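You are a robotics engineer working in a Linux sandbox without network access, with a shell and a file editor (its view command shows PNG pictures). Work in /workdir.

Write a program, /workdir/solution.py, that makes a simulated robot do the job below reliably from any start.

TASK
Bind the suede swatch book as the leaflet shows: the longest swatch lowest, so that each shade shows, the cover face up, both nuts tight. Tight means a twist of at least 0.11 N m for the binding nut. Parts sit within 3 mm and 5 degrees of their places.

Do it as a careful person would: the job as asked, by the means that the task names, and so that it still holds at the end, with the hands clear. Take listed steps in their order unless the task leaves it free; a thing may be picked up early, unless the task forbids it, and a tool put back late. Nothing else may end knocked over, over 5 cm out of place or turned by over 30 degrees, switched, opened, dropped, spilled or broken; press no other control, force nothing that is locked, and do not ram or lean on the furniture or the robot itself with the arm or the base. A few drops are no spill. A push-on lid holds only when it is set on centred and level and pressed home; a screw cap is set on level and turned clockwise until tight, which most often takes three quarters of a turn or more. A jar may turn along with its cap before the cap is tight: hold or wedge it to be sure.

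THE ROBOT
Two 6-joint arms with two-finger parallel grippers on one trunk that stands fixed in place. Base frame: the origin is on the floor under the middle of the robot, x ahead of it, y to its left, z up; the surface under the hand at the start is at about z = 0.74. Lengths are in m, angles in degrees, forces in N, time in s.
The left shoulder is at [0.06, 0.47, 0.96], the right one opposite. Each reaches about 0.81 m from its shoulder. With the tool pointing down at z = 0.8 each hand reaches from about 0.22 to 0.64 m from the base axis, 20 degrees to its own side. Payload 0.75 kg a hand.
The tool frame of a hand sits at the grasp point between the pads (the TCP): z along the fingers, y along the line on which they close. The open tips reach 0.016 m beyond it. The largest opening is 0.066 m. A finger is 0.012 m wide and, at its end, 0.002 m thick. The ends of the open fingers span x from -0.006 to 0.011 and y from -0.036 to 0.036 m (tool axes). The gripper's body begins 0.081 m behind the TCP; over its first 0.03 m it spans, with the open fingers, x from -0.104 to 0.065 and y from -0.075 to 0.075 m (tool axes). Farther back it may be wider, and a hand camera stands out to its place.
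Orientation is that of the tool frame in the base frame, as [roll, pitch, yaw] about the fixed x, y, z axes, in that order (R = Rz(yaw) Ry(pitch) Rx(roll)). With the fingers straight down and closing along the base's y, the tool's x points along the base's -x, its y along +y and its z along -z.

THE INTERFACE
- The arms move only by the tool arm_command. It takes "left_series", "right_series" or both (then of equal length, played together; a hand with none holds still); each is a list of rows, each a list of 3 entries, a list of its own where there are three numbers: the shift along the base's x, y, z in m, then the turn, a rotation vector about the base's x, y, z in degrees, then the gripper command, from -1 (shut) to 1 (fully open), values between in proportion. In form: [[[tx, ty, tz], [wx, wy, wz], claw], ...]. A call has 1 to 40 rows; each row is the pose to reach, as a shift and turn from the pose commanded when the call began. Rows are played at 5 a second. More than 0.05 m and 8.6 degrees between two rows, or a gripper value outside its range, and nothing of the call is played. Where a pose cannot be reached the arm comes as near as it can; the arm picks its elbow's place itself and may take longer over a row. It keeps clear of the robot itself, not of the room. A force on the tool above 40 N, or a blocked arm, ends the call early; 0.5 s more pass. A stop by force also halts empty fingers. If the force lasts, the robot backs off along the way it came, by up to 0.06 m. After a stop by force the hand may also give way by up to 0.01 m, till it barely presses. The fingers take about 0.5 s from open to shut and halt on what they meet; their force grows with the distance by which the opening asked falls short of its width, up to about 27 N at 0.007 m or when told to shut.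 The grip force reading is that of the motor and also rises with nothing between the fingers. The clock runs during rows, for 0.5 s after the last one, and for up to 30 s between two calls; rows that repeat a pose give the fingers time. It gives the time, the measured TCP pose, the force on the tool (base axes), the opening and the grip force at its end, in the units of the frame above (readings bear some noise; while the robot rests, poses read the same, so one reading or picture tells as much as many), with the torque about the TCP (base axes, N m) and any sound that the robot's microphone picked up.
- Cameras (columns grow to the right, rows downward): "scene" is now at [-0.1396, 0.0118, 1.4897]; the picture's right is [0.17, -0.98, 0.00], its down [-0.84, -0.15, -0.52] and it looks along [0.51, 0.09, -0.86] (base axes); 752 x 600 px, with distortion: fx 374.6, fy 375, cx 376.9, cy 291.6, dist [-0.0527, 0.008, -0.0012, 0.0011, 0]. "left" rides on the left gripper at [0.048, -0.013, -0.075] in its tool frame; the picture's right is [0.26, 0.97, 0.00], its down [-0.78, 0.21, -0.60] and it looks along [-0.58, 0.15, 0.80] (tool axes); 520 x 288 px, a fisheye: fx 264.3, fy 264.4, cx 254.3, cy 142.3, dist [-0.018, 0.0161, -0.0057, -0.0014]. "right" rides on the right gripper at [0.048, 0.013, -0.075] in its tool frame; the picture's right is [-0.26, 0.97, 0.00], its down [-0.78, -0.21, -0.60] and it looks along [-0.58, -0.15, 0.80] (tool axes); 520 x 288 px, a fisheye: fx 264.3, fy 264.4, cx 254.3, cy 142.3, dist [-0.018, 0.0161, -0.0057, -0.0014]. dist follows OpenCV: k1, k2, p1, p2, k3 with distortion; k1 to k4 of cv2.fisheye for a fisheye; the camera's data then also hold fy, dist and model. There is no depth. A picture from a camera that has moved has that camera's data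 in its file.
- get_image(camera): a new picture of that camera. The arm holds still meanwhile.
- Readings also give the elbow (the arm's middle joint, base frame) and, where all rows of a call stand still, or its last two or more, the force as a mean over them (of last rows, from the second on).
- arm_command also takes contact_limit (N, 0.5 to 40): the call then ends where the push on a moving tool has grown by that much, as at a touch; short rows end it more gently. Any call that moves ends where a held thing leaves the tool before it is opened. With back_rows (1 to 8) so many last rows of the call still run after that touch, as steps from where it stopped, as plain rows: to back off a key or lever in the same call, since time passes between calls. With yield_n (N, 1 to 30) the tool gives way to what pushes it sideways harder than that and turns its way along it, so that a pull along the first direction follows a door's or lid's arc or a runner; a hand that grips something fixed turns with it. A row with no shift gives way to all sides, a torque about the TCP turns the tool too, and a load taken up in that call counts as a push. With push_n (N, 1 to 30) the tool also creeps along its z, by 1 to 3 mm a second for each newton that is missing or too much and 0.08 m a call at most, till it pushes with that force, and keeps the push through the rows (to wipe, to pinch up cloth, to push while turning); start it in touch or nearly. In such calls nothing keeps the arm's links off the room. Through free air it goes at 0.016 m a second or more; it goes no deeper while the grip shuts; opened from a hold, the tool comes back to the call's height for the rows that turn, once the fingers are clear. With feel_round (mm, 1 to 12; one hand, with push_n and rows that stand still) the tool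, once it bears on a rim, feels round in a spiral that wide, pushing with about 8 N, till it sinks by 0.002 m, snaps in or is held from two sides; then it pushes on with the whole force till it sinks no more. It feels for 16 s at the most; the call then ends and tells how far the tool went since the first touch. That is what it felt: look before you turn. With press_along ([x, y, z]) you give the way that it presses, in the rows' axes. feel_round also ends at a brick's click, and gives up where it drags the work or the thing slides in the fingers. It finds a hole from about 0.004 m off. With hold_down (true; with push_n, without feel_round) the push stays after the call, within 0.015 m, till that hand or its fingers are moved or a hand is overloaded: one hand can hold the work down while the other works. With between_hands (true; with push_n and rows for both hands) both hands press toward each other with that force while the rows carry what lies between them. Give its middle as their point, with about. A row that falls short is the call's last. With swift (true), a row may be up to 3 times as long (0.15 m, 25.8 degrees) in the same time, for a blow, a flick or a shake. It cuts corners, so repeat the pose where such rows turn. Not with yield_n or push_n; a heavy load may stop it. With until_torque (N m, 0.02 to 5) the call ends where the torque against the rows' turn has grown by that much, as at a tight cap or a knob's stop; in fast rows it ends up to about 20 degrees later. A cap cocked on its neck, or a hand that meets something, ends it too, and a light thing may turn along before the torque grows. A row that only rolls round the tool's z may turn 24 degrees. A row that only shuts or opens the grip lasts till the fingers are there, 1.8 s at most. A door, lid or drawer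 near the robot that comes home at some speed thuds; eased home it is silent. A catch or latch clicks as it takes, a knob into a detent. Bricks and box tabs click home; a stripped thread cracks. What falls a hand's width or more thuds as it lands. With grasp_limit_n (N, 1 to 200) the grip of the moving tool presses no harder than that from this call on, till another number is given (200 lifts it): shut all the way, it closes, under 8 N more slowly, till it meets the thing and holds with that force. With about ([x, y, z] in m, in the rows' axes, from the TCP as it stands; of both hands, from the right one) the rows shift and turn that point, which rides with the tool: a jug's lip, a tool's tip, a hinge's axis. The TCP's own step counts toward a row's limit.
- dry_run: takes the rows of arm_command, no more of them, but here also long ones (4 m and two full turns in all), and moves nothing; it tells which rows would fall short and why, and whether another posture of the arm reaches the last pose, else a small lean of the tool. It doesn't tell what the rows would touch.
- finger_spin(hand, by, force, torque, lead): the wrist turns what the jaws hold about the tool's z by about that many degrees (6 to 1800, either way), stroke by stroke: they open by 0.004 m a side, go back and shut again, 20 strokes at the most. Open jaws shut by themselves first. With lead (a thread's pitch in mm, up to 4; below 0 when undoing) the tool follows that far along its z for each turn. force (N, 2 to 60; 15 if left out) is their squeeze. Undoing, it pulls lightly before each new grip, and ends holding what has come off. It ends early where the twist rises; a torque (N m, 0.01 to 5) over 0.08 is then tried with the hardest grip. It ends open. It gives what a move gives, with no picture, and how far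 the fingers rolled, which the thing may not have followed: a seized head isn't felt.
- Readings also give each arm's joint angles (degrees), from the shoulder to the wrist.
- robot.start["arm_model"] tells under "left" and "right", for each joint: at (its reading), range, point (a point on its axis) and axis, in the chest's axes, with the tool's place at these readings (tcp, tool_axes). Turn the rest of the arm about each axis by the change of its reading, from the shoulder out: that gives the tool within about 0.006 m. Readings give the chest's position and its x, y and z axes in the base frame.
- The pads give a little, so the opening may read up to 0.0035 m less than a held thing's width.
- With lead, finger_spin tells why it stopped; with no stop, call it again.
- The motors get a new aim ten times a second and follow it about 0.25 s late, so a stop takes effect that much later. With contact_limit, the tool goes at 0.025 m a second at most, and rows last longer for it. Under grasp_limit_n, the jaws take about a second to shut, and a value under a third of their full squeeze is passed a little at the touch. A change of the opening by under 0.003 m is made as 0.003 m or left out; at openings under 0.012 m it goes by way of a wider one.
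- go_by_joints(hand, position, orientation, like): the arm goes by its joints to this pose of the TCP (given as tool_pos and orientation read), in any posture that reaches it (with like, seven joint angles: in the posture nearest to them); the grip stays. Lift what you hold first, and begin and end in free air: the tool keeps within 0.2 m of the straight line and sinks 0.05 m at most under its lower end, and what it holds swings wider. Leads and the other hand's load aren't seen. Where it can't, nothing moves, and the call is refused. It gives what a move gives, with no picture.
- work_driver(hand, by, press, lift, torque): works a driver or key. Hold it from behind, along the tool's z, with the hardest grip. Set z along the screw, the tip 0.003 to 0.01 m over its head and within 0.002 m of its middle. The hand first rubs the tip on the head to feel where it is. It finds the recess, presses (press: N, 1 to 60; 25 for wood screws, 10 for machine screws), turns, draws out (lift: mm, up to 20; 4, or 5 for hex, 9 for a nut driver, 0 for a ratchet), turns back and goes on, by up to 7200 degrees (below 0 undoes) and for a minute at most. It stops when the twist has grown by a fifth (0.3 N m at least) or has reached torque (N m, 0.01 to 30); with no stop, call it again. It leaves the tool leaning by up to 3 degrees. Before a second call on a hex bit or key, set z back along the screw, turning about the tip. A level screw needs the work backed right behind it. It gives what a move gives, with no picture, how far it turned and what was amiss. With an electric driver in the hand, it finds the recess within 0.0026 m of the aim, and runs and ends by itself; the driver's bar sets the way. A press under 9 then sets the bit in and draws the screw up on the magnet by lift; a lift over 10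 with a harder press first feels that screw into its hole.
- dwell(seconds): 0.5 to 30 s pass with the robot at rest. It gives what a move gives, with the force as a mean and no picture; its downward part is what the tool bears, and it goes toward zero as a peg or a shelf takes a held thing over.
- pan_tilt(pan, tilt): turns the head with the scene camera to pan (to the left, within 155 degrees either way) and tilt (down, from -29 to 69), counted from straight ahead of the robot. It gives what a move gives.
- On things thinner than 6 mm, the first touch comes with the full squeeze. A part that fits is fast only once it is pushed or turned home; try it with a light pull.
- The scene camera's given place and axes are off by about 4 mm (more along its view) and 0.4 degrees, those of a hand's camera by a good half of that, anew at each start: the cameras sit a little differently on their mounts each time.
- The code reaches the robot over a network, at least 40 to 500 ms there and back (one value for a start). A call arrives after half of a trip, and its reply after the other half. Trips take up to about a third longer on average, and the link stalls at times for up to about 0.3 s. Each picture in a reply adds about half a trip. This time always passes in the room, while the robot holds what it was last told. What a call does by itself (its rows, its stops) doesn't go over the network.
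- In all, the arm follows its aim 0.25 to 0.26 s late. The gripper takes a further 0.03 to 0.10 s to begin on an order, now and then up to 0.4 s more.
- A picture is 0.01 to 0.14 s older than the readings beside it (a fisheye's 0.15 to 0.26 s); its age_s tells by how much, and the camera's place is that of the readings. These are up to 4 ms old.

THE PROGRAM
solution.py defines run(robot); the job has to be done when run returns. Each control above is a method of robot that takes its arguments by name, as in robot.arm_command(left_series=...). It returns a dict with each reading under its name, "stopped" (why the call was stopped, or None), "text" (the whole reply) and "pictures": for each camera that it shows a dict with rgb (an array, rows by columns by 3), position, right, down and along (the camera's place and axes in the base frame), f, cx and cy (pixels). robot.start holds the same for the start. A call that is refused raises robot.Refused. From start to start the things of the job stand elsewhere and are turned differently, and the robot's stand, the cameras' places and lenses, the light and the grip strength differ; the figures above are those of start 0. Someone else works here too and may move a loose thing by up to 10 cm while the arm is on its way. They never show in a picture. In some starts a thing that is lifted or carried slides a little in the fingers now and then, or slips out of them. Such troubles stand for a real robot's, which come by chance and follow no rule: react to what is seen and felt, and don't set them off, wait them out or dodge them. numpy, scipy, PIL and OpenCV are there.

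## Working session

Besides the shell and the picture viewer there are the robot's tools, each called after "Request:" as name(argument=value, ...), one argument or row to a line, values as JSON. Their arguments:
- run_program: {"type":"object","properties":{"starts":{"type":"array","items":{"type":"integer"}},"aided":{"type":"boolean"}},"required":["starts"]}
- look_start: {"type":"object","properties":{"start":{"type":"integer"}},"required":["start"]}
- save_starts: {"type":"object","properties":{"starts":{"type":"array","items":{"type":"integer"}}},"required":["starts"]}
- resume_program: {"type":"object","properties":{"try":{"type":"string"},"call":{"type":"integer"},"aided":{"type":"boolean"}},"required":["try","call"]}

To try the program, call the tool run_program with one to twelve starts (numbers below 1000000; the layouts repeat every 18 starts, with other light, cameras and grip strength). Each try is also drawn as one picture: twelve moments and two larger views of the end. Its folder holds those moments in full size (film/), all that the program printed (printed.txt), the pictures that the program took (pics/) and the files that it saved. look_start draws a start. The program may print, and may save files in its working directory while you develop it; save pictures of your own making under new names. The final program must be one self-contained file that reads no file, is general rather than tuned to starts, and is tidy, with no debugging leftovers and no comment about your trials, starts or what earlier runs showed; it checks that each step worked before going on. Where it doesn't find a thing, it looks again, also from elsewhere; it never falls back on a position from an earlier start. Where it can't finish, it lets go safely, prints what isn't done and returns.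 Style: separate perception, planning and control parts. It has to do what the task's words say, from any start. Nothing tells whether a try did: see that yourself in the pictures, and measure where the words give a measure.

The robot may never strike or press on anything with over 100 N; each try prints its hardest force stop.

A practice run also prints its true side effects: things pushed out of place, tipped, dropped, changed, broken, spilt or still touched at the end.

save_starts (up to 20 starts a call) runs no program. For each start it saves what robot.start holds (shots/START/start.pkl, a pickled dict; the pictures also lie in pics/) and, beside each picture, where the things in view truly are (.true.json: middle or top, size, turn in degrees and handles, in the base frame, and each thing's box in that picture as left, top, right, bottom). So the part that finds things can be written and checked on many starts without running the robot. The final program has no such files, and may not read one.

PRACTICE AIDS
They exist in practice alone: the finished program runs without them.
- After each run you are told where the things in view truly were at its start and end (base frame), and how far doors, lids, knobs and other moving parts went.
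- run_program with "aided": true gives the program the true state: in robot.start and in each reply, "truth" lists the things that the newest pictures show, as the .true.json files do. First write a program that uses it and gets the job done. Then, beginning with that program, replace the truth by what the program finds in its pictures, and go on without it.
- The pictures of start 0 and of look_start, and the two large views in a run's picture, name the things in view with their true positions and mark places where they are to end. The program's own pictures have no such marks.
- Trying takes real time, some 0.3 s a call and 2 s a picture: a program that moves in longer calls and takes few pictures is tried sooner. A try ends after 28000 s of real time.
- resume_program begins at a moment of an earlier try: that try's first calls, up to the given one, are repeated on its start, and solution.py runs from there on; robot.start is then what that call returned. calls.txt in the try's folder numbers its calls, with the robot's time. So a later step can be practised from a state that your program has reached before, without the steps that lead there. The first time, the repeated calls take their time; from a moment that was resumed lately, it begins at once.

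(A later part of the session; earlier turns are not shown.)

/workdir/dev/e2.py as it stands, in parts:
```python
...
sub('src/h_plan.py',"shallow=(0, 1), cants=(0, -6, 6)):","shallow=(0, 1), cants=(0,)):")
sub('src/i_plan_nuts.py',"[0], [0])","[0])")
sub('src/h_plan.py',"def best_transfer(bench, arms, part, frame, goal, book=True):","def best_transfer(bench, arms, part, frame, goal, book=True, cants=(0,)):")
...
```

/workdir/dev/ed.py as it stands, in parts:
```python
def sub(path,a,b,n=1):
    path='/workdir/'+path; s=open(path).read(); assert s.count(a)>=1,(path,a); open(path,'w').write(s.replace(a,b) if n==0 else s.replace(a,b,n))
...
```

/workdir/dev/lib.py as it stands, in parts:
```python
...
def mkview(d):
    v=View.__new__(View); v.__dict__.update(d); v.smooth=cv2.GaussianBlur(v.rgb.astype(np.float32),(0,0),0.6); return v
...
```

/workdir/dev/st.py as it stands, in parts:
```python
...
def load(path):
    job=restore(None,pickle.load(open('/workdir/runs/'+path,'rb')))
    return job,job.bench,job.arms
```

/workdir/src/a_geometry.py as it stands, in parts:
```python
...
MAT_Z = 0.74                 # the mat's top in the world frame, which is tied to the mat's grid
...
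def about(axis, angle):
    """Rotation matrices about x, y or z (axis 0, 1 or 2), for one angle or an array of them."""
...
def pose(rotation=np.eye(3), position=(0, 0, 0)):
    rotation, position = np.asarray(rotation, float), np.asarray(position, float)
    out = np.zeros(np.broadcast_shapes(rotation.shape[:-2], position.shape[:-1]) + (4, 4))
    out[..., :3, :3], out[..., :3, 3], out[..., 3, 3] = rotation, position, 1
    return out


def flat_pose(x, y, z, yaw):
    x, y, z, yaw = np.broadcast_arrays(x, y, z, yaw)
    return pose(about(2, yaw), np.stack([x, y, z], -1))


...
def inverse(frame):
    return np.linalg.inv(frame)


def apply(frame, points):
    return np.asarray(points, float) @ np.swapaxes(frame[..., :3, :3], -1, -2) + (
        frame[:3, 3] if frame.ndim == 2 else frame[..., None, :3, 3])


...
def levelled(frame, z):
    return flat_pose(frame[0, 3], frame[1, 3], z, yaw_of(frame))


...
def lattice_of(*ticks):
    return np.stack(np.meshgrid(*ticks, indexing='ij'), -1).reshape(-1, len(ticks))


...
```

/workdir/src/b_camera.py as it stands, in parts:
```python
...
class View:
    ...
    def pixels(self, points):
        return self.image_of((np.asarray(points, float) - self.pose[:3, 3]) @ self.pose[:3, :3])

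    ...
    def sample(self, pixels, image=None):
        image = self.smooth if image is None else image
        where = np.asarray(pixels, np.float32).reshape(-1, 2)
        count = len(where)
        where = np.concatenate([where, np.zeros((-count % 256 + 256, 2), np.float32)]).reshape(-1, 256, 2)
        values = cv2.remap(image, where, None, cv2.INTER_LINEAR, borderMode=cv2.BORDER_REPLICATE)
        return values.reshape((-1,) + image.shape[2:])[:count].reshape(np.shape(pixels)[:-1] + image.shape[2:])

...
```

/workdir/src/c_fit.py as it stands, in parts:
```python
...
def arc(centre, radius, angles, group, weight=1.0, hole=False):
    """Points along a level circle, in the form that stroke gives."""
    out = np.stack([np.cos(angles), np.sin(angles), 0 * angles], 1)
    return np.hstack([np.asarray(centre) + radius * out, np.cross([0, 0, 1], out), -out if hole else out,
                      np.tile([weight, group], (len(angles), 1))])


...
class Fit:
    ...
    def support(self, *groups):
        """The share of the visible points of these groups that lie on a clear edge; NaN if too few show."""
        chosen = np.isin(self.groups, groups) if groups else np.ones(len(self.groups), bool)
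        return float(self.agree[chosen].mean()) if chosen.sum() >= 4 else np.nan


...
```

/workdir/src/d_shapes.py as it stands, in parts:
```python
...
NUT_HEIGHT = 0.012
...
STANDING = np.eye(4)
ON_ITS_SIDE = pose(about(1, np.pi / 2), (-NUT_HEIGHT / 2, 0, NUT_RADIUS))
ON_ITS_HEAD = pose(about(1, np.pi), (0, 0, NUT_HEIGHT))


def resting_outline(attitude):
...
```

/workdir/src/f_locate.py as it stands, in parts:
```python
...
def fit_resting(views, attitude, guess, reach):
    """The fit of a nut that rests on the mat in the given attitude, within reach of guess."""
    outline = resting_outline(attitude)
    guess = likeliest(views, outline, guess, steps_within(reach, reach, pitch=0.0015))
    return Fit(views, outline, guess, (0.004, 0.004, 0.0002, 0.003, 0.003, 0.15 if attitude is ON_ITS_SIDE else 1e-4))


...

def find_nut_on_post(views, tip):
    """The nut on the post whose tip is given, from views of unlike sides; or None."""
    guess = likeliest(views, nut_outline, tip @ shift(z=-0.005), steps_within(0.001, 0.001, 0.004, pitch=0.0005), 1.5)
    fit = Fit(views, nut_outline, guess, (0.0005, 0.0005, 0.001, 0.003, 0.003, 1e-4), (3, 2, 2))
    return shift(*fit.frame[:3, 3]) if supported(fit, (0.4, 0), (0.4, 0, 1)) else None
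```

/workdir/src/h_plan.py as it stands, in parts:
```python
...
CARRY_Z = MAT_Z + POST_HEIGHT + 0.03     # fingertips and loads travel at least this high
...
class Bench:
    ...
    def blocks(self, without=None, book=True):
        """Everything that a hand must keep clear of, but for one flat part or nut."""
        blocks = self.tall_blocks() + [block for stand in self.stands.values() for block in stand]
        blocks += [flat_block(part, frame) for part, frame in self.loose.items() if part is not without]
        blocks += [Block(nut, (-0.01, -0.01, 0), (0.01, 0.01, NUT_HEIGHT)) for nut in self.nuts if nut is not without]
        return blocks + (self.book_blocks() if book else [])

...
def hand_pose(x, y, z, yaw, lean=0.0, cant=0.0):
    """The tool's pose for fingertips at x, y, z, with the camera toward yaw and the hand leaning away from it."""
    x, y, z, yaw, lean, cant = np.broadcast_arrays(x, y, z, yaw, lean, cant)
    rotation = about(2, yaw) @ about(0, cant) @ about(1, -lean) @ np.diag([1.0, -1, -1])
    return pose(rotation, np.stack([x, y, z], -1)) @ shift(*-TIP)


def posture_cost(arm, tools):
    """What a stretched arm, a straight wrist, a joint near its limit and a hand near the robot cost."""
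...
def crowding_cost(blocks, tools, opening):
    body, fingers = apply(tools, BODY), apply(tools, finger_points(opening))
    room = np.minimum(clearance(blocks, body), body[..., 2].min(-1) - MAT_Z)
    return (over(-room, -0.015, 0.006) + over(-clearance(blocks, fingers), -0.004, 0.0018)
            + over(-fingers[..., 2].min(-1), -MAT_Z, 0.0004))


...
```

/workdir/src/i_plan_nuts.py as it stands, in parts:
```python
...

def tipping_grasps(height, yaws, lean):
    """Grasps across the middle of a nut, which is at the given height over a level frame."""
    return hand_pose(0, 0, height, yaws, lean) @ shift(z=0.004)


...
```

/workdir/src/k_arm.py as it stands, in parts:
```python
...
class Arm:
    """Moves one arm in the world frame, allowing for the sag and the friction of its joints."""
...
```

View /tmp/a.png

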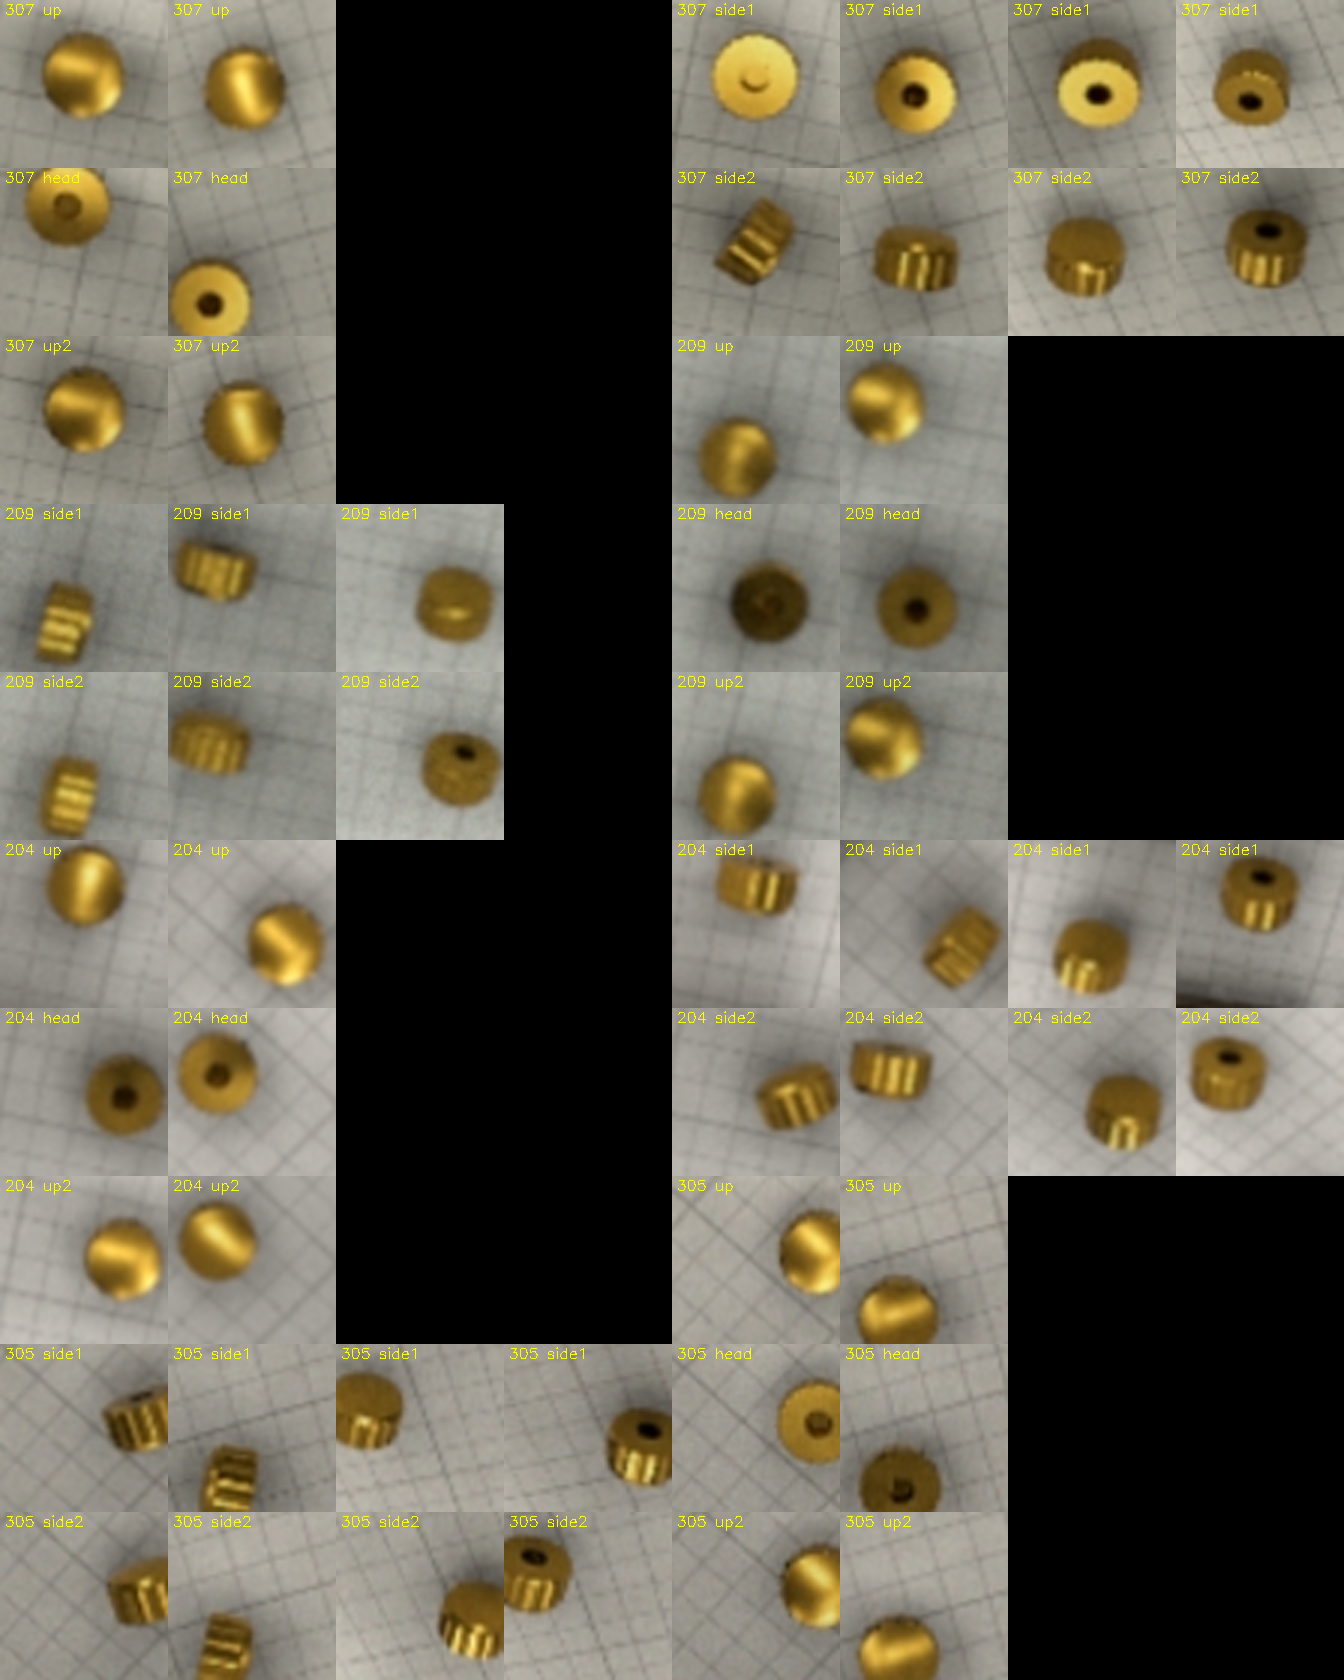

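```bash
cd /workdir && grep -n "def best_viewpoints" -A32 src/h_plan.py; grep -n "class Bench" -A95 src/h_plan.py; grep -n "def nuts" -B2 -A32 src/e_survey.py; cat dev/t68.py
```

```text
308:def best_viewpoints(bench, arms, place):
309-    """An arm, and two poses of it for looks down at a place from unlike sides; or None."""
310-    yaw, lean = lattice_of(np.arange(12) * np.pi / 6, [0.35, 0.0, -0.3]).T
311-    off = 0.067 - 0.09 * lean
312-    tools = hand_pose(place[0] + off * np.cos(yaw), place[1] + off * np.sin(yaw), CARRY_Z + 0.02, yaw, lean)
313-    eyes = (tools @ arms[0].calibration.mount)[:, :3, 3]
314-    alike = over(-np.linalg.norm(eyes - eyes[:, None], axis=2), -0.07, 0.015)
315-    single = crowding_cost(bench.blocks(), tools, Arm.OPENING) + over(-lean, -0.35, 0.3)
316-    costs = np.array([posture_cost(arm, tools) + single for arm in arms])
317-    pairs = 1.01 * costs[:, :, None] + costs[:, None, :] + alike
318-    arm, first, second = np.unravel_index(np.argmin(pairs), pairs.shape)
319-    return (arms[arm], tools[[first, second]]) if np.isfinite(pairs.min()) else None
320-
321-
322-def side_viewpoint(bench, arm, over_posts):
323-    """A tool pose near the one given, from which the camera sees both posts past the fingers and their load."""
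324-    x, y, z, yaw = lattice_of(np.arange(-0.075, 0.076, 0.015), np.arange(-0.105, 0.106, 0.015), [0.03, 0.05, 0.07],
325-                              np.radians([0, -30, 30, -60, 60])).T
326-    tools = bench.book @ flat_pose(x, y, z, yaw) @ inverse(bench.book) @ over_posts
327-    into_camera = inverse(tools @ arm.calibration.mount) @ bench.book
328-    low = top_of(bench.top)
329-
330-    def hidden(points):
331-        return 1 - arm.last_view.shows(arm.last_view.image_of(apply(into_camera, points)), 5).mean(1)
332-    around_posts = lattice_of([-0.031, -0.015, 0.015, 0.031], [-0.008, 0.008], [(low + POST_HEIGHT) / 2, POST_HEIGHT])
333-    edges = lattice_of(np.linspace(-0.04, 0.05, 7), [-0.026, 0.026], [low])
334-    swing = np.abs(arm.calibration.joints(tools) - arm.calibration.joints(over_posts)).max(1)
335-    cost = (30 * hidden(around_posts) + 6 * hidden(edges) + (x ** 2 + y ** 2 + z ** 2) / 0.1 ** 2 + yaw ** 2
336-            + 0.3 * posture_cost(arm, tools) + over(swing, 1.4, 0.05) + 3 * ~bench.on_table(tools[:, :3, 3]))
337-    best = np.argsort(cost)[:200]
338-    halfway = bench.book @ flat_pose(x / 2, y / 2, z / 2, yaw / 2)[best] @ inverse(bench.book) @ over_posts
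339-    room = np.minimum(*(clearance(bench.tall_blocks(), apply(way, hand_points(arm))) for way in (tools[best], halfway)))
340-    return tools[best[np.argmin(cost[best] + over(-room, -0.025, 0.005))]]
89:class Bench:
90-    """Where things are believed to be, in the world frame."""
91-
92-    def __init__(self):
93-        self.leaflet = self.book = None
94-        self.top = BOARD
95-        self.loose = {}          # the frames of the flat parts that aren't in the book or in a hand
96-        self.nuts = []           # those of the nuts on the mat
97-        self.capped = {}         # for each post with a nut on, the height of that nut's underside in the book
98-        self.stands = {}         # the blocks on which each flat part was laid out
99-        self.holder = []         # the blocks of an arm that holds the book down
100-
101-    @property
102-    def unbound(self):
103-        """The flat parts that are still to go into the book, in their order."""
104-        return PILE[PILE.index(self.top) + 1:]
105-
106-    @property
107-    def bare_posts(self):
108-        return [post for post in (0, 1) if post not in self.capped]
109-
110-    def post_tip(self, post):
111-        return self.book @ shift(HOLE_X[post], 0, POST_HEIGHT)
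112-
113-    def note(self, part, frame):
114-        """Takes note of a thing that has been set down."""
115-        if part is BOARD:
116-            self.book = levelled(frame, MAT_Z)
117-        elif part is NUT:
118-            self.nuts.append(shift(*frame[:2, 3], MAT_Z))
119-        else:
120-            self.loose[part] = frame
121-
122-    def forget(self, nut):
123-        self.nuts = [other for other in self.nuts if other is not nut]
124-
125-    def add_to_book(self, part, book):
126-        self.top, self.book = part, book
127-        self.loose.pop(part, None)
128-
129-    def with_holder(self, blocks):
130-        bench = copy.copy(self)
131-        bench.holder = blocks
132-        return bench
133-
134-    def shift_all_but_book(self, offset):
135-        self.leaflet = offset @ self.leaflet
136-        self.loose = {part: offset @ frame for part, frame in self.loose.items()}
137-        self.nuts = [offset @ nut for nut in self.nuts]
138-        for blocks in self.stands.values():
139-            for block in blocks:
140-                block.frame = offset @ block.frame
141-
142-    def tall_blocks(self):
143-        wide, high = LEAFLET_SIZE
144-        return [Block(self.leaflet, (-0.005, -wide / 2, 0), (0.14, wide / 2, high), LEAFLET_LEAN),
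145-                Block(self.leaflet, (0.135, -1, 0), (1, 1, 1))] + self.holder
146-
147-    def book_blocks(self):
148-        """The posts first, then the pile."""
149-        if self.book is None:
150-            return []
151-        pile = PILE[:PILE.index(self.top) + 1]
152-        posts = Block(self.book, (HOLE_X[0] - 0.009, -0.009, 0), (HOLE_X[1] + 0.009, 0.009, POST_HEIGHT + 0.005))
153-        return [posts] + [flat_block(part, self.book @ shift(z=top_of(part))) for part in pile]
154-
155-    def blocks(self, without=None, book=True):
156-        """Everything that a hand must keep clear of, but for one flat part or nut."""
157-        blocks = self.tall_blocks() + [block for stand in self.stands.values() for block in stand]
158-        blocks += [flat_block(part, frame) for part, frame in self.loose.items() if part is not without]
159-        blocks += [Block(nut, (-0.01, -0.01, 0), (0.01, 0.01, NUT_HEIGHT)) for nut in self.nuts if nut is not without]
160-        return blocks + (self.book_blocks() if book else [])
161-
162-    def bears(self, stand):
163-        """Whether a flat part lies over a stand."""
164-        return any(stand[0].clearance(levelled(frame @ shift(part.middle), MAT_Z)[:3, 3][None])[0] < 0.02
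165-                   for part, frame in self.loose.items())
166-
167-    def floor_under(self, part, frame):
168-        """The height of what a flat part would rest on, were it set down where frame is."""
169-        middle = apply(frame, [[part.middle, 0, 0]])
170-        blocks = [block for stand in self.stands.values() for block in stand[:1]]
171-        over_stand = any(block.clearance(middle * [1, 1, 0] + [0, 0, MAT_Z + 0.003])[0] < 0 for block in blocks)
172-        return part.rest if over_stand else MAT_Z
173-
174-    def on_table(self, points):
175-        """Which points lie among the things that are known to stand on the table."""
176-        known = [block for stand in self.stands.values() for block in stand] + self.book_blocks()
177-        hull = cv2.convexHull(np.vstack([block.footprint() for block in known]).astype(np.float32))[:, 0]
178-        edges, spokes = np.roll(hull, -1, 0) - hull, points[..., None, :2] - hull
179-        inside = (edges[:, 0] * spokes[..., 1] - edges[:, 1] * spokes[..., 0]) / np.linalg.norm(edges, axis=1)
180-        return inside.min(-1) > -0.015
181-
182-
183-def clearance(blocks, points):
184-    """The least room between some blocks and each set of points."""
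198-        return likeness(shades, (0.98, 0.98, 0.98)) * self.view.shows(pixels) * ~self._hidden_by_leaflet(points)
199-
200:    def nuts(self, count, book):
201-        """The frames of up to so many brass nuts that stand on the mat, and the merit of that list."""
202-        seeds = self._seeds(MAT_Z + 0.008, BRASS)
203-        spots = (seeds[:, None] + lattice_of([-0.002, 0, 0.002], [-0.002, 0, 0.002], [0])).reshape(-1, 3)
204-        circle = arc((0, 0, 0), 1, np.arange(12) * np.pi / 6, 0)[:, :3]
205-        inner = self._like(spots[:, None] + 0.005 * circle, BRASS).mean(1)
206-        rim = self._like(spots[:, None] + 0.018 * circle, BRASS).max(1)
207-        ground = np.sort(self.bare(spots[:, None] + 0.022 * circle), 1)[:, -6:].mean(1)
208-        merits, found = (inner - 0.7 * rim) * ground, []
209-        if book is not None:
210-            posts = self.view.pixels(apply(book, lattice_of(HOLE_X, [0], np.linspace(0, POST_HEIGHT, 6))))
211-            merits *= np.linalg.norm(spots[:, None] - self.view.on_level(posts, MAT_Z + 0.008), axis=2).min(1) > 0.018
212-        for index in np.argsort(-merits):
213-            apart = all(np.linalg.norm(spots[index] - spots[other]) > 0.017 for other in found)
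214-            if merits[index] > 0.3 and apart and len(found) < count:
215-                found.append(index)
216-        merit = min(merits[found], default=1.0) if len(found) == count else 0.1 * len(found)
217-        return [shift(*spots[index, :2], MAT_Z) for index in found], merit
from t28 import *
for n in range(0,18,2):
    b,arms=setup(n); out='%2d'%n
    for nut in list(b.nuts):
        t0=time.time(); t=best_tipping(b,arms,nut,ON_ITS_HEAD); out+=' | (%d,%d) head %s side'%(*nut[:2,3]*1000,'--' if t is None else '%.0f'%t.cost)
        for y in range(0,360,60):
            k=[i for i,x in enumerate(b.nuts) if np.allclose(x[:2,3],nut[:2,3])][0]; b.nuts[k]=nut@flat_pose(0,0,0,np.radians(y))
            t=best_tipping(b,arms,b.nuts[k],ON_ITS_SIDE); out+=' %s'%('--' if t is None else '%.0f'%t.cost)
        out+=' %.1fs'%((time.time()-t0)/7)
    print(out)
```

```bash
cd /workdir/dev && cat > t70.py <<'EOF'
from lib import *
def bore(view,nut):
    eye=apply(inverse(nut),view.pose[:3,3]); facing=-eye[2]/np.linalg.norm(eye)
    def lev(r): return view.sample(view.pixels(apply(nut,arc((0,0,0),r,np.arange(16)*np.pi/8,0)[:,:3])))[:,0]
    inner=np.concatenate([lev(r) for r in (0.0008,0.0016,0.0024)]); outer=lev(0.0055)
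    return '%.2f/%.2f(f%.2f)'%(inner.min()/np.median(outer),inner.min()/np.percentile(outer,20),facing)
for s in (307,209,204,305):
    L=pickle.load(open('/workdir/runs/061_start%d/log.pkl'%s,'rb'))
    V={e[2].get('n'):mkview(e[2]) for e in L if e[0]=='view'}
    for e in L:
        if e[0]=='nut':
            _,label,ns,nut,truth=e; vs=[V[n] for n in ns]
            side=max((fit_resting(vs[:2],ON_ITS_SIDE,nut@flat_pose(0,0,0,y),0.02) for y in np.arange(12)*np.pi/12),key=lambda f:f.support())
            up=fit_resting(vs[:2],STANDING,nut,0.02); head=fit_resting(vs[:2],ON_ITS_HEAD,nut,0.02)
            print(s,label,'side %.2f up %.2f head %.2f'%(side.support(),up.support(),head.support()),end=' ')
            if side.support()>max(up.support(),head.support()):
                for v in vs:
                    f=fit_resting([v],ON_ITS_SIDE,side.frame,0.003).frame
                    if apply(inverse(f),v.pose[:3,3])[0]>0: f=f@flat_pose(0,0,0,np.pi)
                    print(bore(v,f@ON_ITS_SIDE),end=' ')
            else:
                for v in vs: print(bore(v,head.frame@ON_ITS_HEAD),end=' ')
            print()
EOF
time python t70.py
```

```text
307 up side 0.48 up 0.79 head 0.59 0.56/0.76(f0.97) 1.26/1.52(f0.97) 
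307 side1 side 0.44 up 0.63 head 0.67 0.64/0.69(f0.99) 0.18/0.26(f0.94) 0.09/0.09(f0.81) 0.08/0.09(f0.72) 
307 head side 0.49 up 0.68 head 0.65 0.59/0.84(f0.98) 0.23/0.26(f0.95) 
307 side2 side 0.59 up 0.42 head 0.41 0.88/0.96(f0.08) 0.98/1.00(f0.22) 0.96/1.03(f0.64) 0.10/0.11(f0.60) 
307 up2 side 0.49 up 0.77 head 0.64 0.58/0.70(f0.97) 1.22/1.47(f0.97) 
209 up side 0.45 up 0.74 head 0.60 0.99/1.15(f0.97) 0.69/0.87(f0.97) 
209 side1 side 0.63 up 0.34 head 0.43 0.90/1.04(f0.03) 0.69/0.77(f0.19) 0.92/0.94(f0.61) 
209 head side 0.43 up 0.62 head 0.70 0.81/0.98(f0.97) 0.21/0.22(f0.97) 
209 side2 side 0.56 up 0.31 head 0.35 0.99/1.00(f0.02) 0.96/1.01(f0.19) 0.24/0.28(f0.61) 
209 up2 side 0.48 up 0.74 head 0.63 0.98/1.15(f0.97) 0.72/0.93(f0.97) 
204 up side 0.43 up 0.80 head 0.58 1.21/1.49(f0.97) 0.91/1.11(f0.97) 
204 side1 side 0.66 up 0.37 head 0.38 0.73/0.78(f0.21) 0.98/1.05(f0.13) 0.95/1.01(f0.62) 0.14/0.17(f0.62) 
204 head side 0.46 up 0.50 head 0.80 0.31/0.36(f0.97) 0.39/0.50(f0.97) 
204 side2 side 0.70 up 0.35 head 0.39 0.97/0.98(f0.21) 0.79/0.82(f0.19) 0.93/1.01(f0.62) 0.22/0.26(f0.61) 
204 up2 side 0.46 up 0.70 head 0.54 0.59/0.77(f0.97) 0.92/1.16(f0.97) 
305 up side 0.45 up 0.77 head 0.64 0.76/1.06(f0.97) 0.76/0.98(f0.97) 
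305 side1 side 0.52 up 0.40 head 0.41 0.81/0.92(f0.19) 0.95/0.97(f0.04) 0.95/1.02(f0.62) 0.08/0.08(f0.60) 
305 head side 0.49 up 0.53 head 0.72 0.45/0.48(f0.98) 0.37/0.39(f0.97) 
305 side2 side 0.71 up 0.36 head 0.44 0.97/1.00(f0.22) 0.87/0.97(f0.02) 0.86/1.02(f0.62) 0.20/0.22(f0.60) 
305 up2 side 0.47 up 0.78 head 0.64 0.64/0.99(f0.97) 0.75/0.98(f0.97) 
real	0m9.141s
user	0m8.953s
sys	0m0.175s
```

```bash
cd /workdir/dev && cat > /tmp/e1.py <<'EOF'
import sys; sys.path.insert(0,'/workdir/dev')
from ed import *
sub('src/f_locate.py','''def find_nut_on_post(views, tip):''','''def shows_bore(view, nut):
    """Whether the dark bore is seen in the underside of a nut with the given frame."""
    def levels(*radii):
        rings = np.vstack([arc((0, 0, 0), radius, np.arange(16) * np.pi / 8, 0)[:, :3] for radius in radii])
        return view.sample(view.pixels(apply(nut, rings)))[:, 0]
    return levels(0.0008, 0.0016, 0.0024).min() < 0.52 * np.percentile(levels(0.0055), 20)


def find_any_nut(views, guess):
    """The attitude and the level frame of a nut near guess, or None. Which end of a lying one is which is left open."""
    starts = [(STANDING, 0), (ON_ITS_HEAD, 0)] + [(ON_ITS_SIDE, yaw) for yaw in np.arange(12) * np.pi / 12]
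    fits = [(attitude, fit_resting(views, attitude, guess @ flat_pose(0, 0, 0, yaw), 0.02)) for attitude, yaw in starts]
    attitude, fit = max(fits, key=lambda option: np.nan_to_num(option[1].support()))
    if attitude is not ON_ITS_SIDE:
        attitude = ON_ITS_HEAD if any(shows_bore(view, fit.frame @ ON_ITS_HEAD) for view in views) else STANDING
    return (attitude, levelled(fit.frame, MAT_Z)) if fit.support() > 0.45 else None


def right_way_round(view, nut):
    """The frame of a nut on its side, with x toward its dome, from a view of either end."""
    nut = levelled(fit_resting([view], ON_ITS_SIDE, nut, 0.003).frame, MAT_Z)
    away, toward = sorted((nut, nut @ HALF_TURN), key=lambda end: apply(inverse(end), view.pose[:3, 3])[0])
    return away if shows_bore(view, away @ ON_ITS_SIDE) else toward


def find_nut_on_post(views, tip):''')
sub('src/d_shapes.py','''ON_ITS_HEAD = pose(about(1, np.pi), (0, 0, NUT_HEIGHT))
''','''ON_ITS_HEAD = pose(about(1, np.pi), (0, 0, NUT_HEIGHT))
HALF_TURN = pose(about(2, np.pi))
''')
sub('src/i_plan_nuts.py','''def tipping_grasps(height''','''def end_viewpoint(bench, arms, nut):
    """An arm, and a pose of it for a look at one end of a nut that lies on its side; or None."""
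    yaws = lattice_of([0, np.pi], [-0.4, 0, 0.4]).sum(1)
    tools = nut @ hand_pose(0.085 * np.cos(yaws), 0.085 * np.sin(yaws), CARRY_Z - MAT_Z, yaws)
    costs = np.array([posture_cost(arm, tools) for arm in arms]) + crowding_cost(bench.blocks(), tools, Arm.OPENING)
    arm, index = np.unravel_index(np.argmin(costs), costs.shape)
    return (arms[arm], tools[index]) if np.isfinite(costs.min()) else None


def tipping_grasps(height''')
EOF
python /tmp/e1.py; grep -n "def hand_pose" -A10 ../src/*.py; grep -n "def posture_cost" -A22 ../src/h_plan.py; grep -n "def crowding_cost" -A16 ../src/h_plan.py; cat ed.py; sed -n 1,40p t28.py
```

```text
../src/h_plan.py:202:def hand_pose(x, y, z, yaw, lean=0.0, cant=0.0):
../src/h_plan.py-203-    """The tool's pose for fingertips at x, y, z, with the camera toward yaw and the hand leaning away from it."""
../src/h_plan.py-204-    x, y, z, yaw, lean, cant = np.broadcast_arrays(x, y, z, yaw, lean, cant)
../src/h_plan.py-205-    rotation = about(2, yaw) @ about(0, cant) @ about(1, -lean) @ np.diag([1.0, -1, -1])
../src/h_plan.py-206-    return pose(rotation, np.stack([x, y, z], -1)) @ shift(*-TIP)
../src/h_plan.py-207-
../src/h_plan.py-208-
../src/h_plan.py-209-def posture_cost(arm, tools):
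../src/h_plan.py-210-    """What a stretched arm, a straight wrist, a joint near its limit and a hand near the robot cost."""
../src/h_plan.py-211-    joints = arm.calibration.joints(tools)
../src/h_plan.py-212-    stretch, margin = arm.kin.stretch(joints + arm.calibration.values[:6]), arm.kin.margin(joints)
209:def posture_cost(arm, tools):
210-    """What a stretched arm, a straight wrist, a joint near its limit and a hand near the robot cost."""
211-    joints = arm.calibration.joints(tools)
212-    stretch, margin = arm.kin.stretch(joints + arm.calibration.values[:6]), arm.kin.margin(joints)
213-    cost = over(stretch, 0.5, 0.045) + over(-joints[..., 4], -0.8, 0.25) + over(-margin, -0.25, 0.1)
214-    room = ROBOT.clearance(apply(tools, EXTREMES)).min(-1)
215-    cost += over(-room, -0.02, 0.01)
216-    cost += sum(8 * np.exp(-((joints - bad) ** 2).sum(-1) / 0.3 ** 2) for bad in arm.shunned)
217-    return np.where((stretch < 0.594) & (margin > 0.1) & (joints[..., 4] > 0.33) & (room > 0), cost, np.inf)
218-
219-
220-def crowding_cost(blocks, tools, opening):
221-    body, fingers = apply(tools, BODY), apply(tools, finger_points(opening))
222-    room = np.minimum(clearance(blocks, body), body[..., 2].min(-1) - MAT_Z)
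223-    return (over(-room, -0.015, 0.006) + over(-clearance(blocks, fingers), -0.004, 0.0018)
224-            + over(-fingers[..., 2].min(-1), -MAT_Z, 0.0004))
225-
226-
227-def flat_grasps(part, places=None, shallow=(0, 1), cants=(0,)):
228-    """Grasps across a flat part by its edges, in the part's frame, and how little each is liked.
229-
230-    The fingertips of a shallow grasp stay clear of what the part lies on. Those that hold the plate
231-    may reach only a little below it, for they come down on the cover.
220:def crowding_cost(blocks, tools, opening):
221-    body, fingers = apply(tools, BODY), apply(tools, finger_points(opening))
222-    room = np.minimum(clearance(blocks, body), body[..., 2].min(-1) - MAT_Z)
223-    return (over(-room, -0.015, 0.006) + over(-clearance(blocks, fingers), -0.004, 0.0018)
224-            + over(-fingers[..., 2].min(-1), -MAT_Z, 0.0004))
225-
226-
227-def flat_grasps(part, places=None, shallow=(0, 1), cants=(0,)):
228-    """Grasps across a flat part by its edges, in the part's frame, and how little each is liked.
229-
230-    The fingertips of a shallow grasp stay clear of what the part lies on. Those that hold the plate
231-    may reach only a little below it, for they come down on the cover.
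232-    """
233-    if part is PLATE:
234-        places, cants = [0], (0, -6, 6, -12, 12)
235-    elif places is None:
236-        places = np.arange(-0.024, min(part.tail - 0.015, 0.065), 0.004)
def sub(path,a,b,n=1):
    path='/workdir/'+path; s=open(path).read(); assert s.count(a)>=1,(path,a); open(path,'w').write(s.replace(a,b) if n==0 else s.replace(a,b,n))
def between(path,a,b,new):
    path='/workdir/'+path; s=open(path).read(); i=s.index(a); j=s.index(b,i) if b else len(s); open(path,'w').write(s[:i]+new+s[j:])
from lib import *
import time
class FA:
    def __init__(s,S,side):
        s.side=side; s.kin=Kinematics(S['arm_model'][side],np.array(S['chest position'])); s.calibration=Calibration(s.kin,np.eye(4)); s.held=None; s.shunned=[]; s.width=.06
def setup(n):
    S=pickle.load(open(f'/workdir/shots/{n}/start.pkl','rb')); TT=json.load(open(f'/workdir/shots/{n}/pics/000_scene.true.json'))['things']; T={t['name']:t for t in TT}
    arms=[FA(S,s) for s in ('left','right')]; b=Bench(); b.book=shift(z=-.005)@tframe(T['back board'],BOARD)
    t=T.get('swatch book leaflet',{'centre':[.672,.102],'yaw':-88}); b.leaflet=flat_pose(*t['centre'][:2],.74,np.radians(t['yaw']+90))@shift(-.068)
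    b.loose={p:tframe(T[p.name],p) for p in PILE[1:]}; b.stands={p:stand_under(p,f) for p,f in b.loose.items()}
    b.nuts=[shift(*t['centre'][:2],.74) for t in TT if t['name']=='binding nut']
    return b,arms
def desc(g):
    tip=apply(g,TIP); return '%d/%s%d%s'%(round(tip[0]*1000),'h' if g[0,0]<0 else 't',round(np.degrees(np.arcsin(g[2,0]))),'c' if abs(g[2,1])>.01 else '')
def report(b,arms):
    out=[]; loose=dict(b.loose)
    for p in PILE[1:]:
        c,a,g,f=best_binding(b,arms,p,b.loose[p]); out.append('%s%.0f:%s'%(a.side[0].upper(),c,desc(g)) if a else '---'); del b.loose[p]; b.top=p
    b.loose=loose; b.top=BOARD
    return ' '.join('%-13s'%o for o in out)+' nuts %s'%np.array([min(upright_cost(a,apply(b.book,[x,0,.046])) for a in arms) for x in HOLE_X])
if __name__=='__main__':
  for n in range(18):
    b,arms=setup(n); t0=time.time(); print('%2d'%n,report(b,arms),'%.1fs'%(time.time()-t0)); t0=time.time()
    m=better_place_for_board(b,arms)
    if m: old=show(b.book)[[0,1,5]]; b.book=m[2]@shift(z=-.005); print(' >',report(b,arms),old.round(),show(b.book)[[0,1,5]].round(),m[0].side,'%.1fs'%(time.time()-t0))
```

```bash
cd /workdir && cat src/k_arm.py; cat runs/060_start307/printed.txt
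```

```text
# ======================================================================================
# Control: one arm
# ======================================================================================

class Setback(Exception):
    """A step didn't work out, but the job may go on after a fresh look."""


class Arm:
    """Moves one arm in the world frame, allowing for the sag and the friction of its joints."""

    OPENING = 0.066
    FINE = [1, 3, 4, 5]      # shoulder and wrist: the joints that make short moves well
    STIFFNESS = np.array([43, 265, 227, 10, 37, 10.4])       # N m for each radian that a joint trails its aim

    def __init__(self, robot, side, lattice):
        self.robot, self.side, self.lattice = robot, side, lattice
        start = robot.start
        self.kin = Kinematics(start['arm_model'][side], np.array(start['chest position']))
        self.read(start)
        self.calibration = Calibration(self.kin, inverse(self.kin.forward(self.joints)) @ self._picture().pose)
        self.extra_sag, self.extra_play = np.zeros(6), np.zeros(6)
        self.aim = self.joints + self._lag(self.joints, 0)
        self.aim_known = False
        self.claw = 1.0
        self.held = None         # or a thing and its frame in the tool's
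        self.last_view = None
        self.shunned = []        # postures in which something went wrong
        self.partner = None      # the other arm

    # ---- state

    def read(self, reply):
        self.reply = reply
        joints = self.kin.from_readings(reply[self.side + '_joint angles'])
        read = pose(Rotation.from_euler('xyz', reply[self.side + '_orientation'], degrees=True).as_matrix(),
                    reply[self.side + '_tool_pos'])
        self.joints = self._refined(joints, read, np.eye(4))
        self.width = reply[self.side + '_grip_width']
        self.force = np.array(reply[self.side + '_wrist_force'])
        self.torque = np.array(reply[self.side + '_wrist_torque'])

    def _refined(self, joints, read, mount):
        model = self.kin.forward(joints) @ mount
        weighted = self.kin.jacobian(joints, model[:3, 3]).T * np.repeat([50.0, 1.0], 3)
        normal = weighted @ self.kin.jacobian(joints, model[:3, 3]) + 0.5 * np.eye(6)
        return joints + np.linalg.solve(normal, weighted @ gap(read, model))

    @property
    def tool(self):
        return self.calibration.tool(self.joints)

    def grips(self, part):
        return self.claw == -1 and abs(self.width - part.width) < 0.005

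    def _lag(self, joints, heading):
        """How far the aim has to lie beyond joints that move the given ways (-1, 0 or 1)."""
        tool, _, points = self.kin.chain(joints)
        lever = -self.kin.jacobian(joints, (tool[:3, 3] + points[3]) / 2)[2]
        sag = np.array([0.02, 0.31, -0.46, 0, -0.04, 0]) - np.array([0, 3.17, 0, 5.25, 3.46, 0]) * lever
        play = np.array([0.33, 0.11, 0.36, 0.11, 0.03, 0.26]) + np.array([0, 1.25, 0, 1.34, 1.28, 0]) * np.abs(lever)
        return np.radians(sag + play * heading) + self.extra_sag + self.extra_play * heading

    # ---- commands

    def _lose_aims(self):
        """A move that is cut short leaves both arms aiming at about where they are."""
        for arm in (self, self.partner):
            arm.read(self.reply)
            arm.aim, arm.aim_known = arm.joints + arm._lag(arm.joints, 0), False

    def _play(self, aims, **options):
        """Plays joint aims as rows of the tool."""
        for first in range(0, len(aims), 40):
            origin = self.kin.forward(self.aim)
            steps = [gap(self.kin.forward(aim), origin) for aim in aims[first:first + 40]]
            rows = [[step[:3].tolist(), np.degrees(step[3:]).tolist(), self.claw] for step in steps]
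            try:
                self.read(self.robot.arm_command(**{self.side + '_series': rows}, **options))
            except self.robot.Refused as refusal:
                raise Setback('a move of the %s arm was refused: %s' % (self.side, refusal))
            self.aim = aims[first:first + 40][-1]
            trouble = self.reply['stopped'] or next((key for key in self.reply if 'out of reach' in key), None)
            if trouble:
                self._lose_aims()
                raise Setback('the %s arm did not finish its move: %s' % (self.side, trouble))

    def jump(self, joints):
        """Goes through free air by an absolute command, after which the aim is known exactly; if the robot will."""
        aim = joints + self._lag(joints, 0)
        tool = self.kin.forward(aim)
        orientation = Rotation.from_matrix(tool[:3, :3]).as_euler('xyz', degrees=True)
        try:
            self.read(self.robot.go_by_joints(hand=self.side, position=tool[:3, 3].tolist(),
                                              orientation=orientation.tolist(), like=self.kin.to_readings(aim)))
        except self.robot.Refused:
            return
        self.aim, self.aim_known = aim, True
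        if self.reply['stopped']:
            self._lose_aims()

    def follow(self, path, learn=False, **options):
        """Takes the joints through the readings in path, one a row."""
        before, aims, last = self.joints, [], self.joints
        for joints in path:
            heading = np.clip((joints - last) / np.radians(0.03), -1, 1)
            aims.append(joints + self._lag(joints, heading))
            last = joints
        self._play(aims + aims[-1:], **options)
        if learn:
            slid = (np.abs(heading) == 1) & ((self.joints - before) * heading > np.radians(0.1))
            surprise = slid * np.clip(path[-1] - self.joints, -0.006, 0.006)
            self.extra_sag += 0.15 * surprise
            self.extra_play += 0.15 * surprise * heading

    def _spaced(self, at, step, angle):
        """Joints at(s) for s up to 1, close enough for rows of the given length and turn."""
        tools = [self.kin.forward(at(s)) for s in np.linspace(0, 1, 13)]
        moves = np.array([gap(b, a) for a, b in zip(tools, tools[1:])])
        count = 12 * max(np.linalg.norm(moves[:, :3], axis=1).max() / step,
                         np.linalg.norm(moves[:, 3:], axis=1).max() / np.radians(angle))
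        count = int(np.ceil(max(count, 2)))
        return [at((i + 1) / count) for i in range(count)]

    def line(self, target, step=0.012, **options):
        """Moves the tool along a straight line."""
        start = self.tool
        way = gap(target, start)
        path = self._spaced(lambda s: self.calibration.joints(nudged(start, way * s)), step, 3)
        if np.abs(np.diff([self.joints] + path, axis=0)).max() > 0.5 or self.kin.margin(path[-1]) < -0.1:
            raise Setback('the %s arm cannot go straight there' % self.side)
        self.follow(path, **options)

    def sweep(self, way, step=0.03):
        """Moves briskly along a way that is given by evenly spaced joints."""
        marks = np.linspace(0, 1, len(way))
        self.follow(self._spaced(lambda s: np.array([np.interp(s, marks, joint) for joint in way.T]), step, 6))

    def glide(self, target, point, step=0.0015, learn=True):
        """Brings point, a frame that rides on the tool, to the target's place and yaw; its tilt is left free."""
        joints, calibration = self.joints.copy(), self.calibration
        start = self.tool @ point
        way = gap(target, start)
        count = max(3, int(np.ceil(np.linalg.norm(way[:3]) / step)))
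        path = []
        for row in range(1, count + 1):
            goal = nudged(start, way * row / count)
            for _ in range(2):
                slopes = calibration.jacobian(joints, point)[np.ix_([0, 1, 2, 5], self.FINE)]
                joints[self.FINE] += np.linalg.solve(slopes, gap(goal, calibration.tool(joints) @ point)[[0, 1, 2, 5]])
            path.append(joints.copy())
        self.follow(path, learn)

    def jaws(self, width, force=None):
        self.claw = float(np.clip(2 * width / self.OPENING - 1, -1, 1))
        options = {} if force is None else {'grasp_limit_n': force}
        self._play([self.aim] * 2, **options)

    def relax(self):
        """Takes the load off the joints, so that the hand stays put when it lets go."""
        self._play([self.joints + self._lag(self.joints, 0)] * 2)

    def bear_down(self, force):
        """Presses the fingertips straight down on what they touch."""
        lever = -self.kin.jacobian(self.joints, apply(self.kin.forward(self.joints), TIP))[2]
        rest = self.joints + self._lag(self.joints, 0)
        self._play([rest + share * force * lever / self.STIFFNESS for share in (0.3, 0.6, 1, 1)])

    def roll(self, angle, point=None):
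        """Turns the last joint; below zero, that is clockwise for a hand that points down.

        If point, a frame that rides on the tool, is given, the shoulder and the wrist keep it in its place.
        """
        count = int(np.ceil(abs(angle) / np.radians(18 if point is None else 6)))
        aims, steadying = [self.aim], self.FINE[:3]
        for _ in range(count):
            aim = aims[-1] + [0, 0, 0, 0, 0, angle / count]
            if point is not None:
                before, after = ((self.kin.forward(joints) @ point)[:3, 3] for joints in (aims[-1], aim))
                aim[steadying] += np.linalg.solve(self.kin.jacobian(aim, after)[:3, steadying], before - after)
            aims.append(aim)
        self._play(aims[1:] + aims[-1:])

    def wiggle(self, angle):
        """Rolls the hand to and fro."""
        self._play([self.aim + [0, 0, 0, 0, 0, way * angle] for way in (1, 1, -1, -1, 1, 1, -1, -1, 0, 0)])

    @property
    def twist(self):
        """The clockwise torque of the last joint, with its own friction."""
        return self.torque[2]

    # ---- sight

    def _picture(self):
        return View(self.robot.get_image(camera=self.side)['pictures'][self.side])

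    def look(self):
        """A picture from the hand, placed in the world frame; a fix on the grid improves the calibration."""
        view = self._picture()
        self.joints = self._refined(self.joints, view.pose, self.calibration.read_mount)
        view.pose = self.calibration.camera(self.joints)
        hide_fingers(view, self.tool, self.width)
        if self.held:
            hide_load(view, self.held[0], self.tool @ self.held[1])
        found = grid_fix(view, loose=len(self.calibration.fixes) < 3)
        camera = found and self.lattice.place(*found, view.pose, self.calibration)
        if camera is not None:
            self.calibration.add(self.joints, camera, found[1])
            view.pose = self.calibration.camera(self.joints)
        self.last_view = view
        return view

    def measure_mount(self, views):
        """Finds where the camera sits on the hand from the outline of the open fingers."""
        calibration, outline = self.calibration, fingers_outline(self.width)
        views = [copy.copy(view) for view in views]
        for view in views:
            view.pose, view.hidden = calibration.read_mount, 0 * view.hidden
        steps = steps_within(0.009, 0.006, 0.0105, pitch=0.0015)
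        guess = likeliest(views[-1:], lambda eye: outline, np.eye(4), steps, 3)
        fit = Fit(views, lambda eye: outline, guess, [0.005] * 3 + [0.002] * 3)
        if min(fit.support(0), fit.support(2)) < 0.5:
            return False
        calibration.mean[6:9] = gap(inverse(fit.frame) @ calibration.read_mount, calibration.read_mount)[:3]
        calibration.spread[6:9] = 0.0004
        return True
Setback: the right arm did not finish its move: stopped in row 6 (right hand): the held thing left the tool; the commanded pose is now the measured one.
Setback: the nut is not where it was.
Setback: the nut has moved.
Setback: the nut is not where it was.
Setback: the nut has moved.
Setback: the nut is not where it was.
Not done: the nut on post 1 is not tight; the nut on post 2 is not tight.
```

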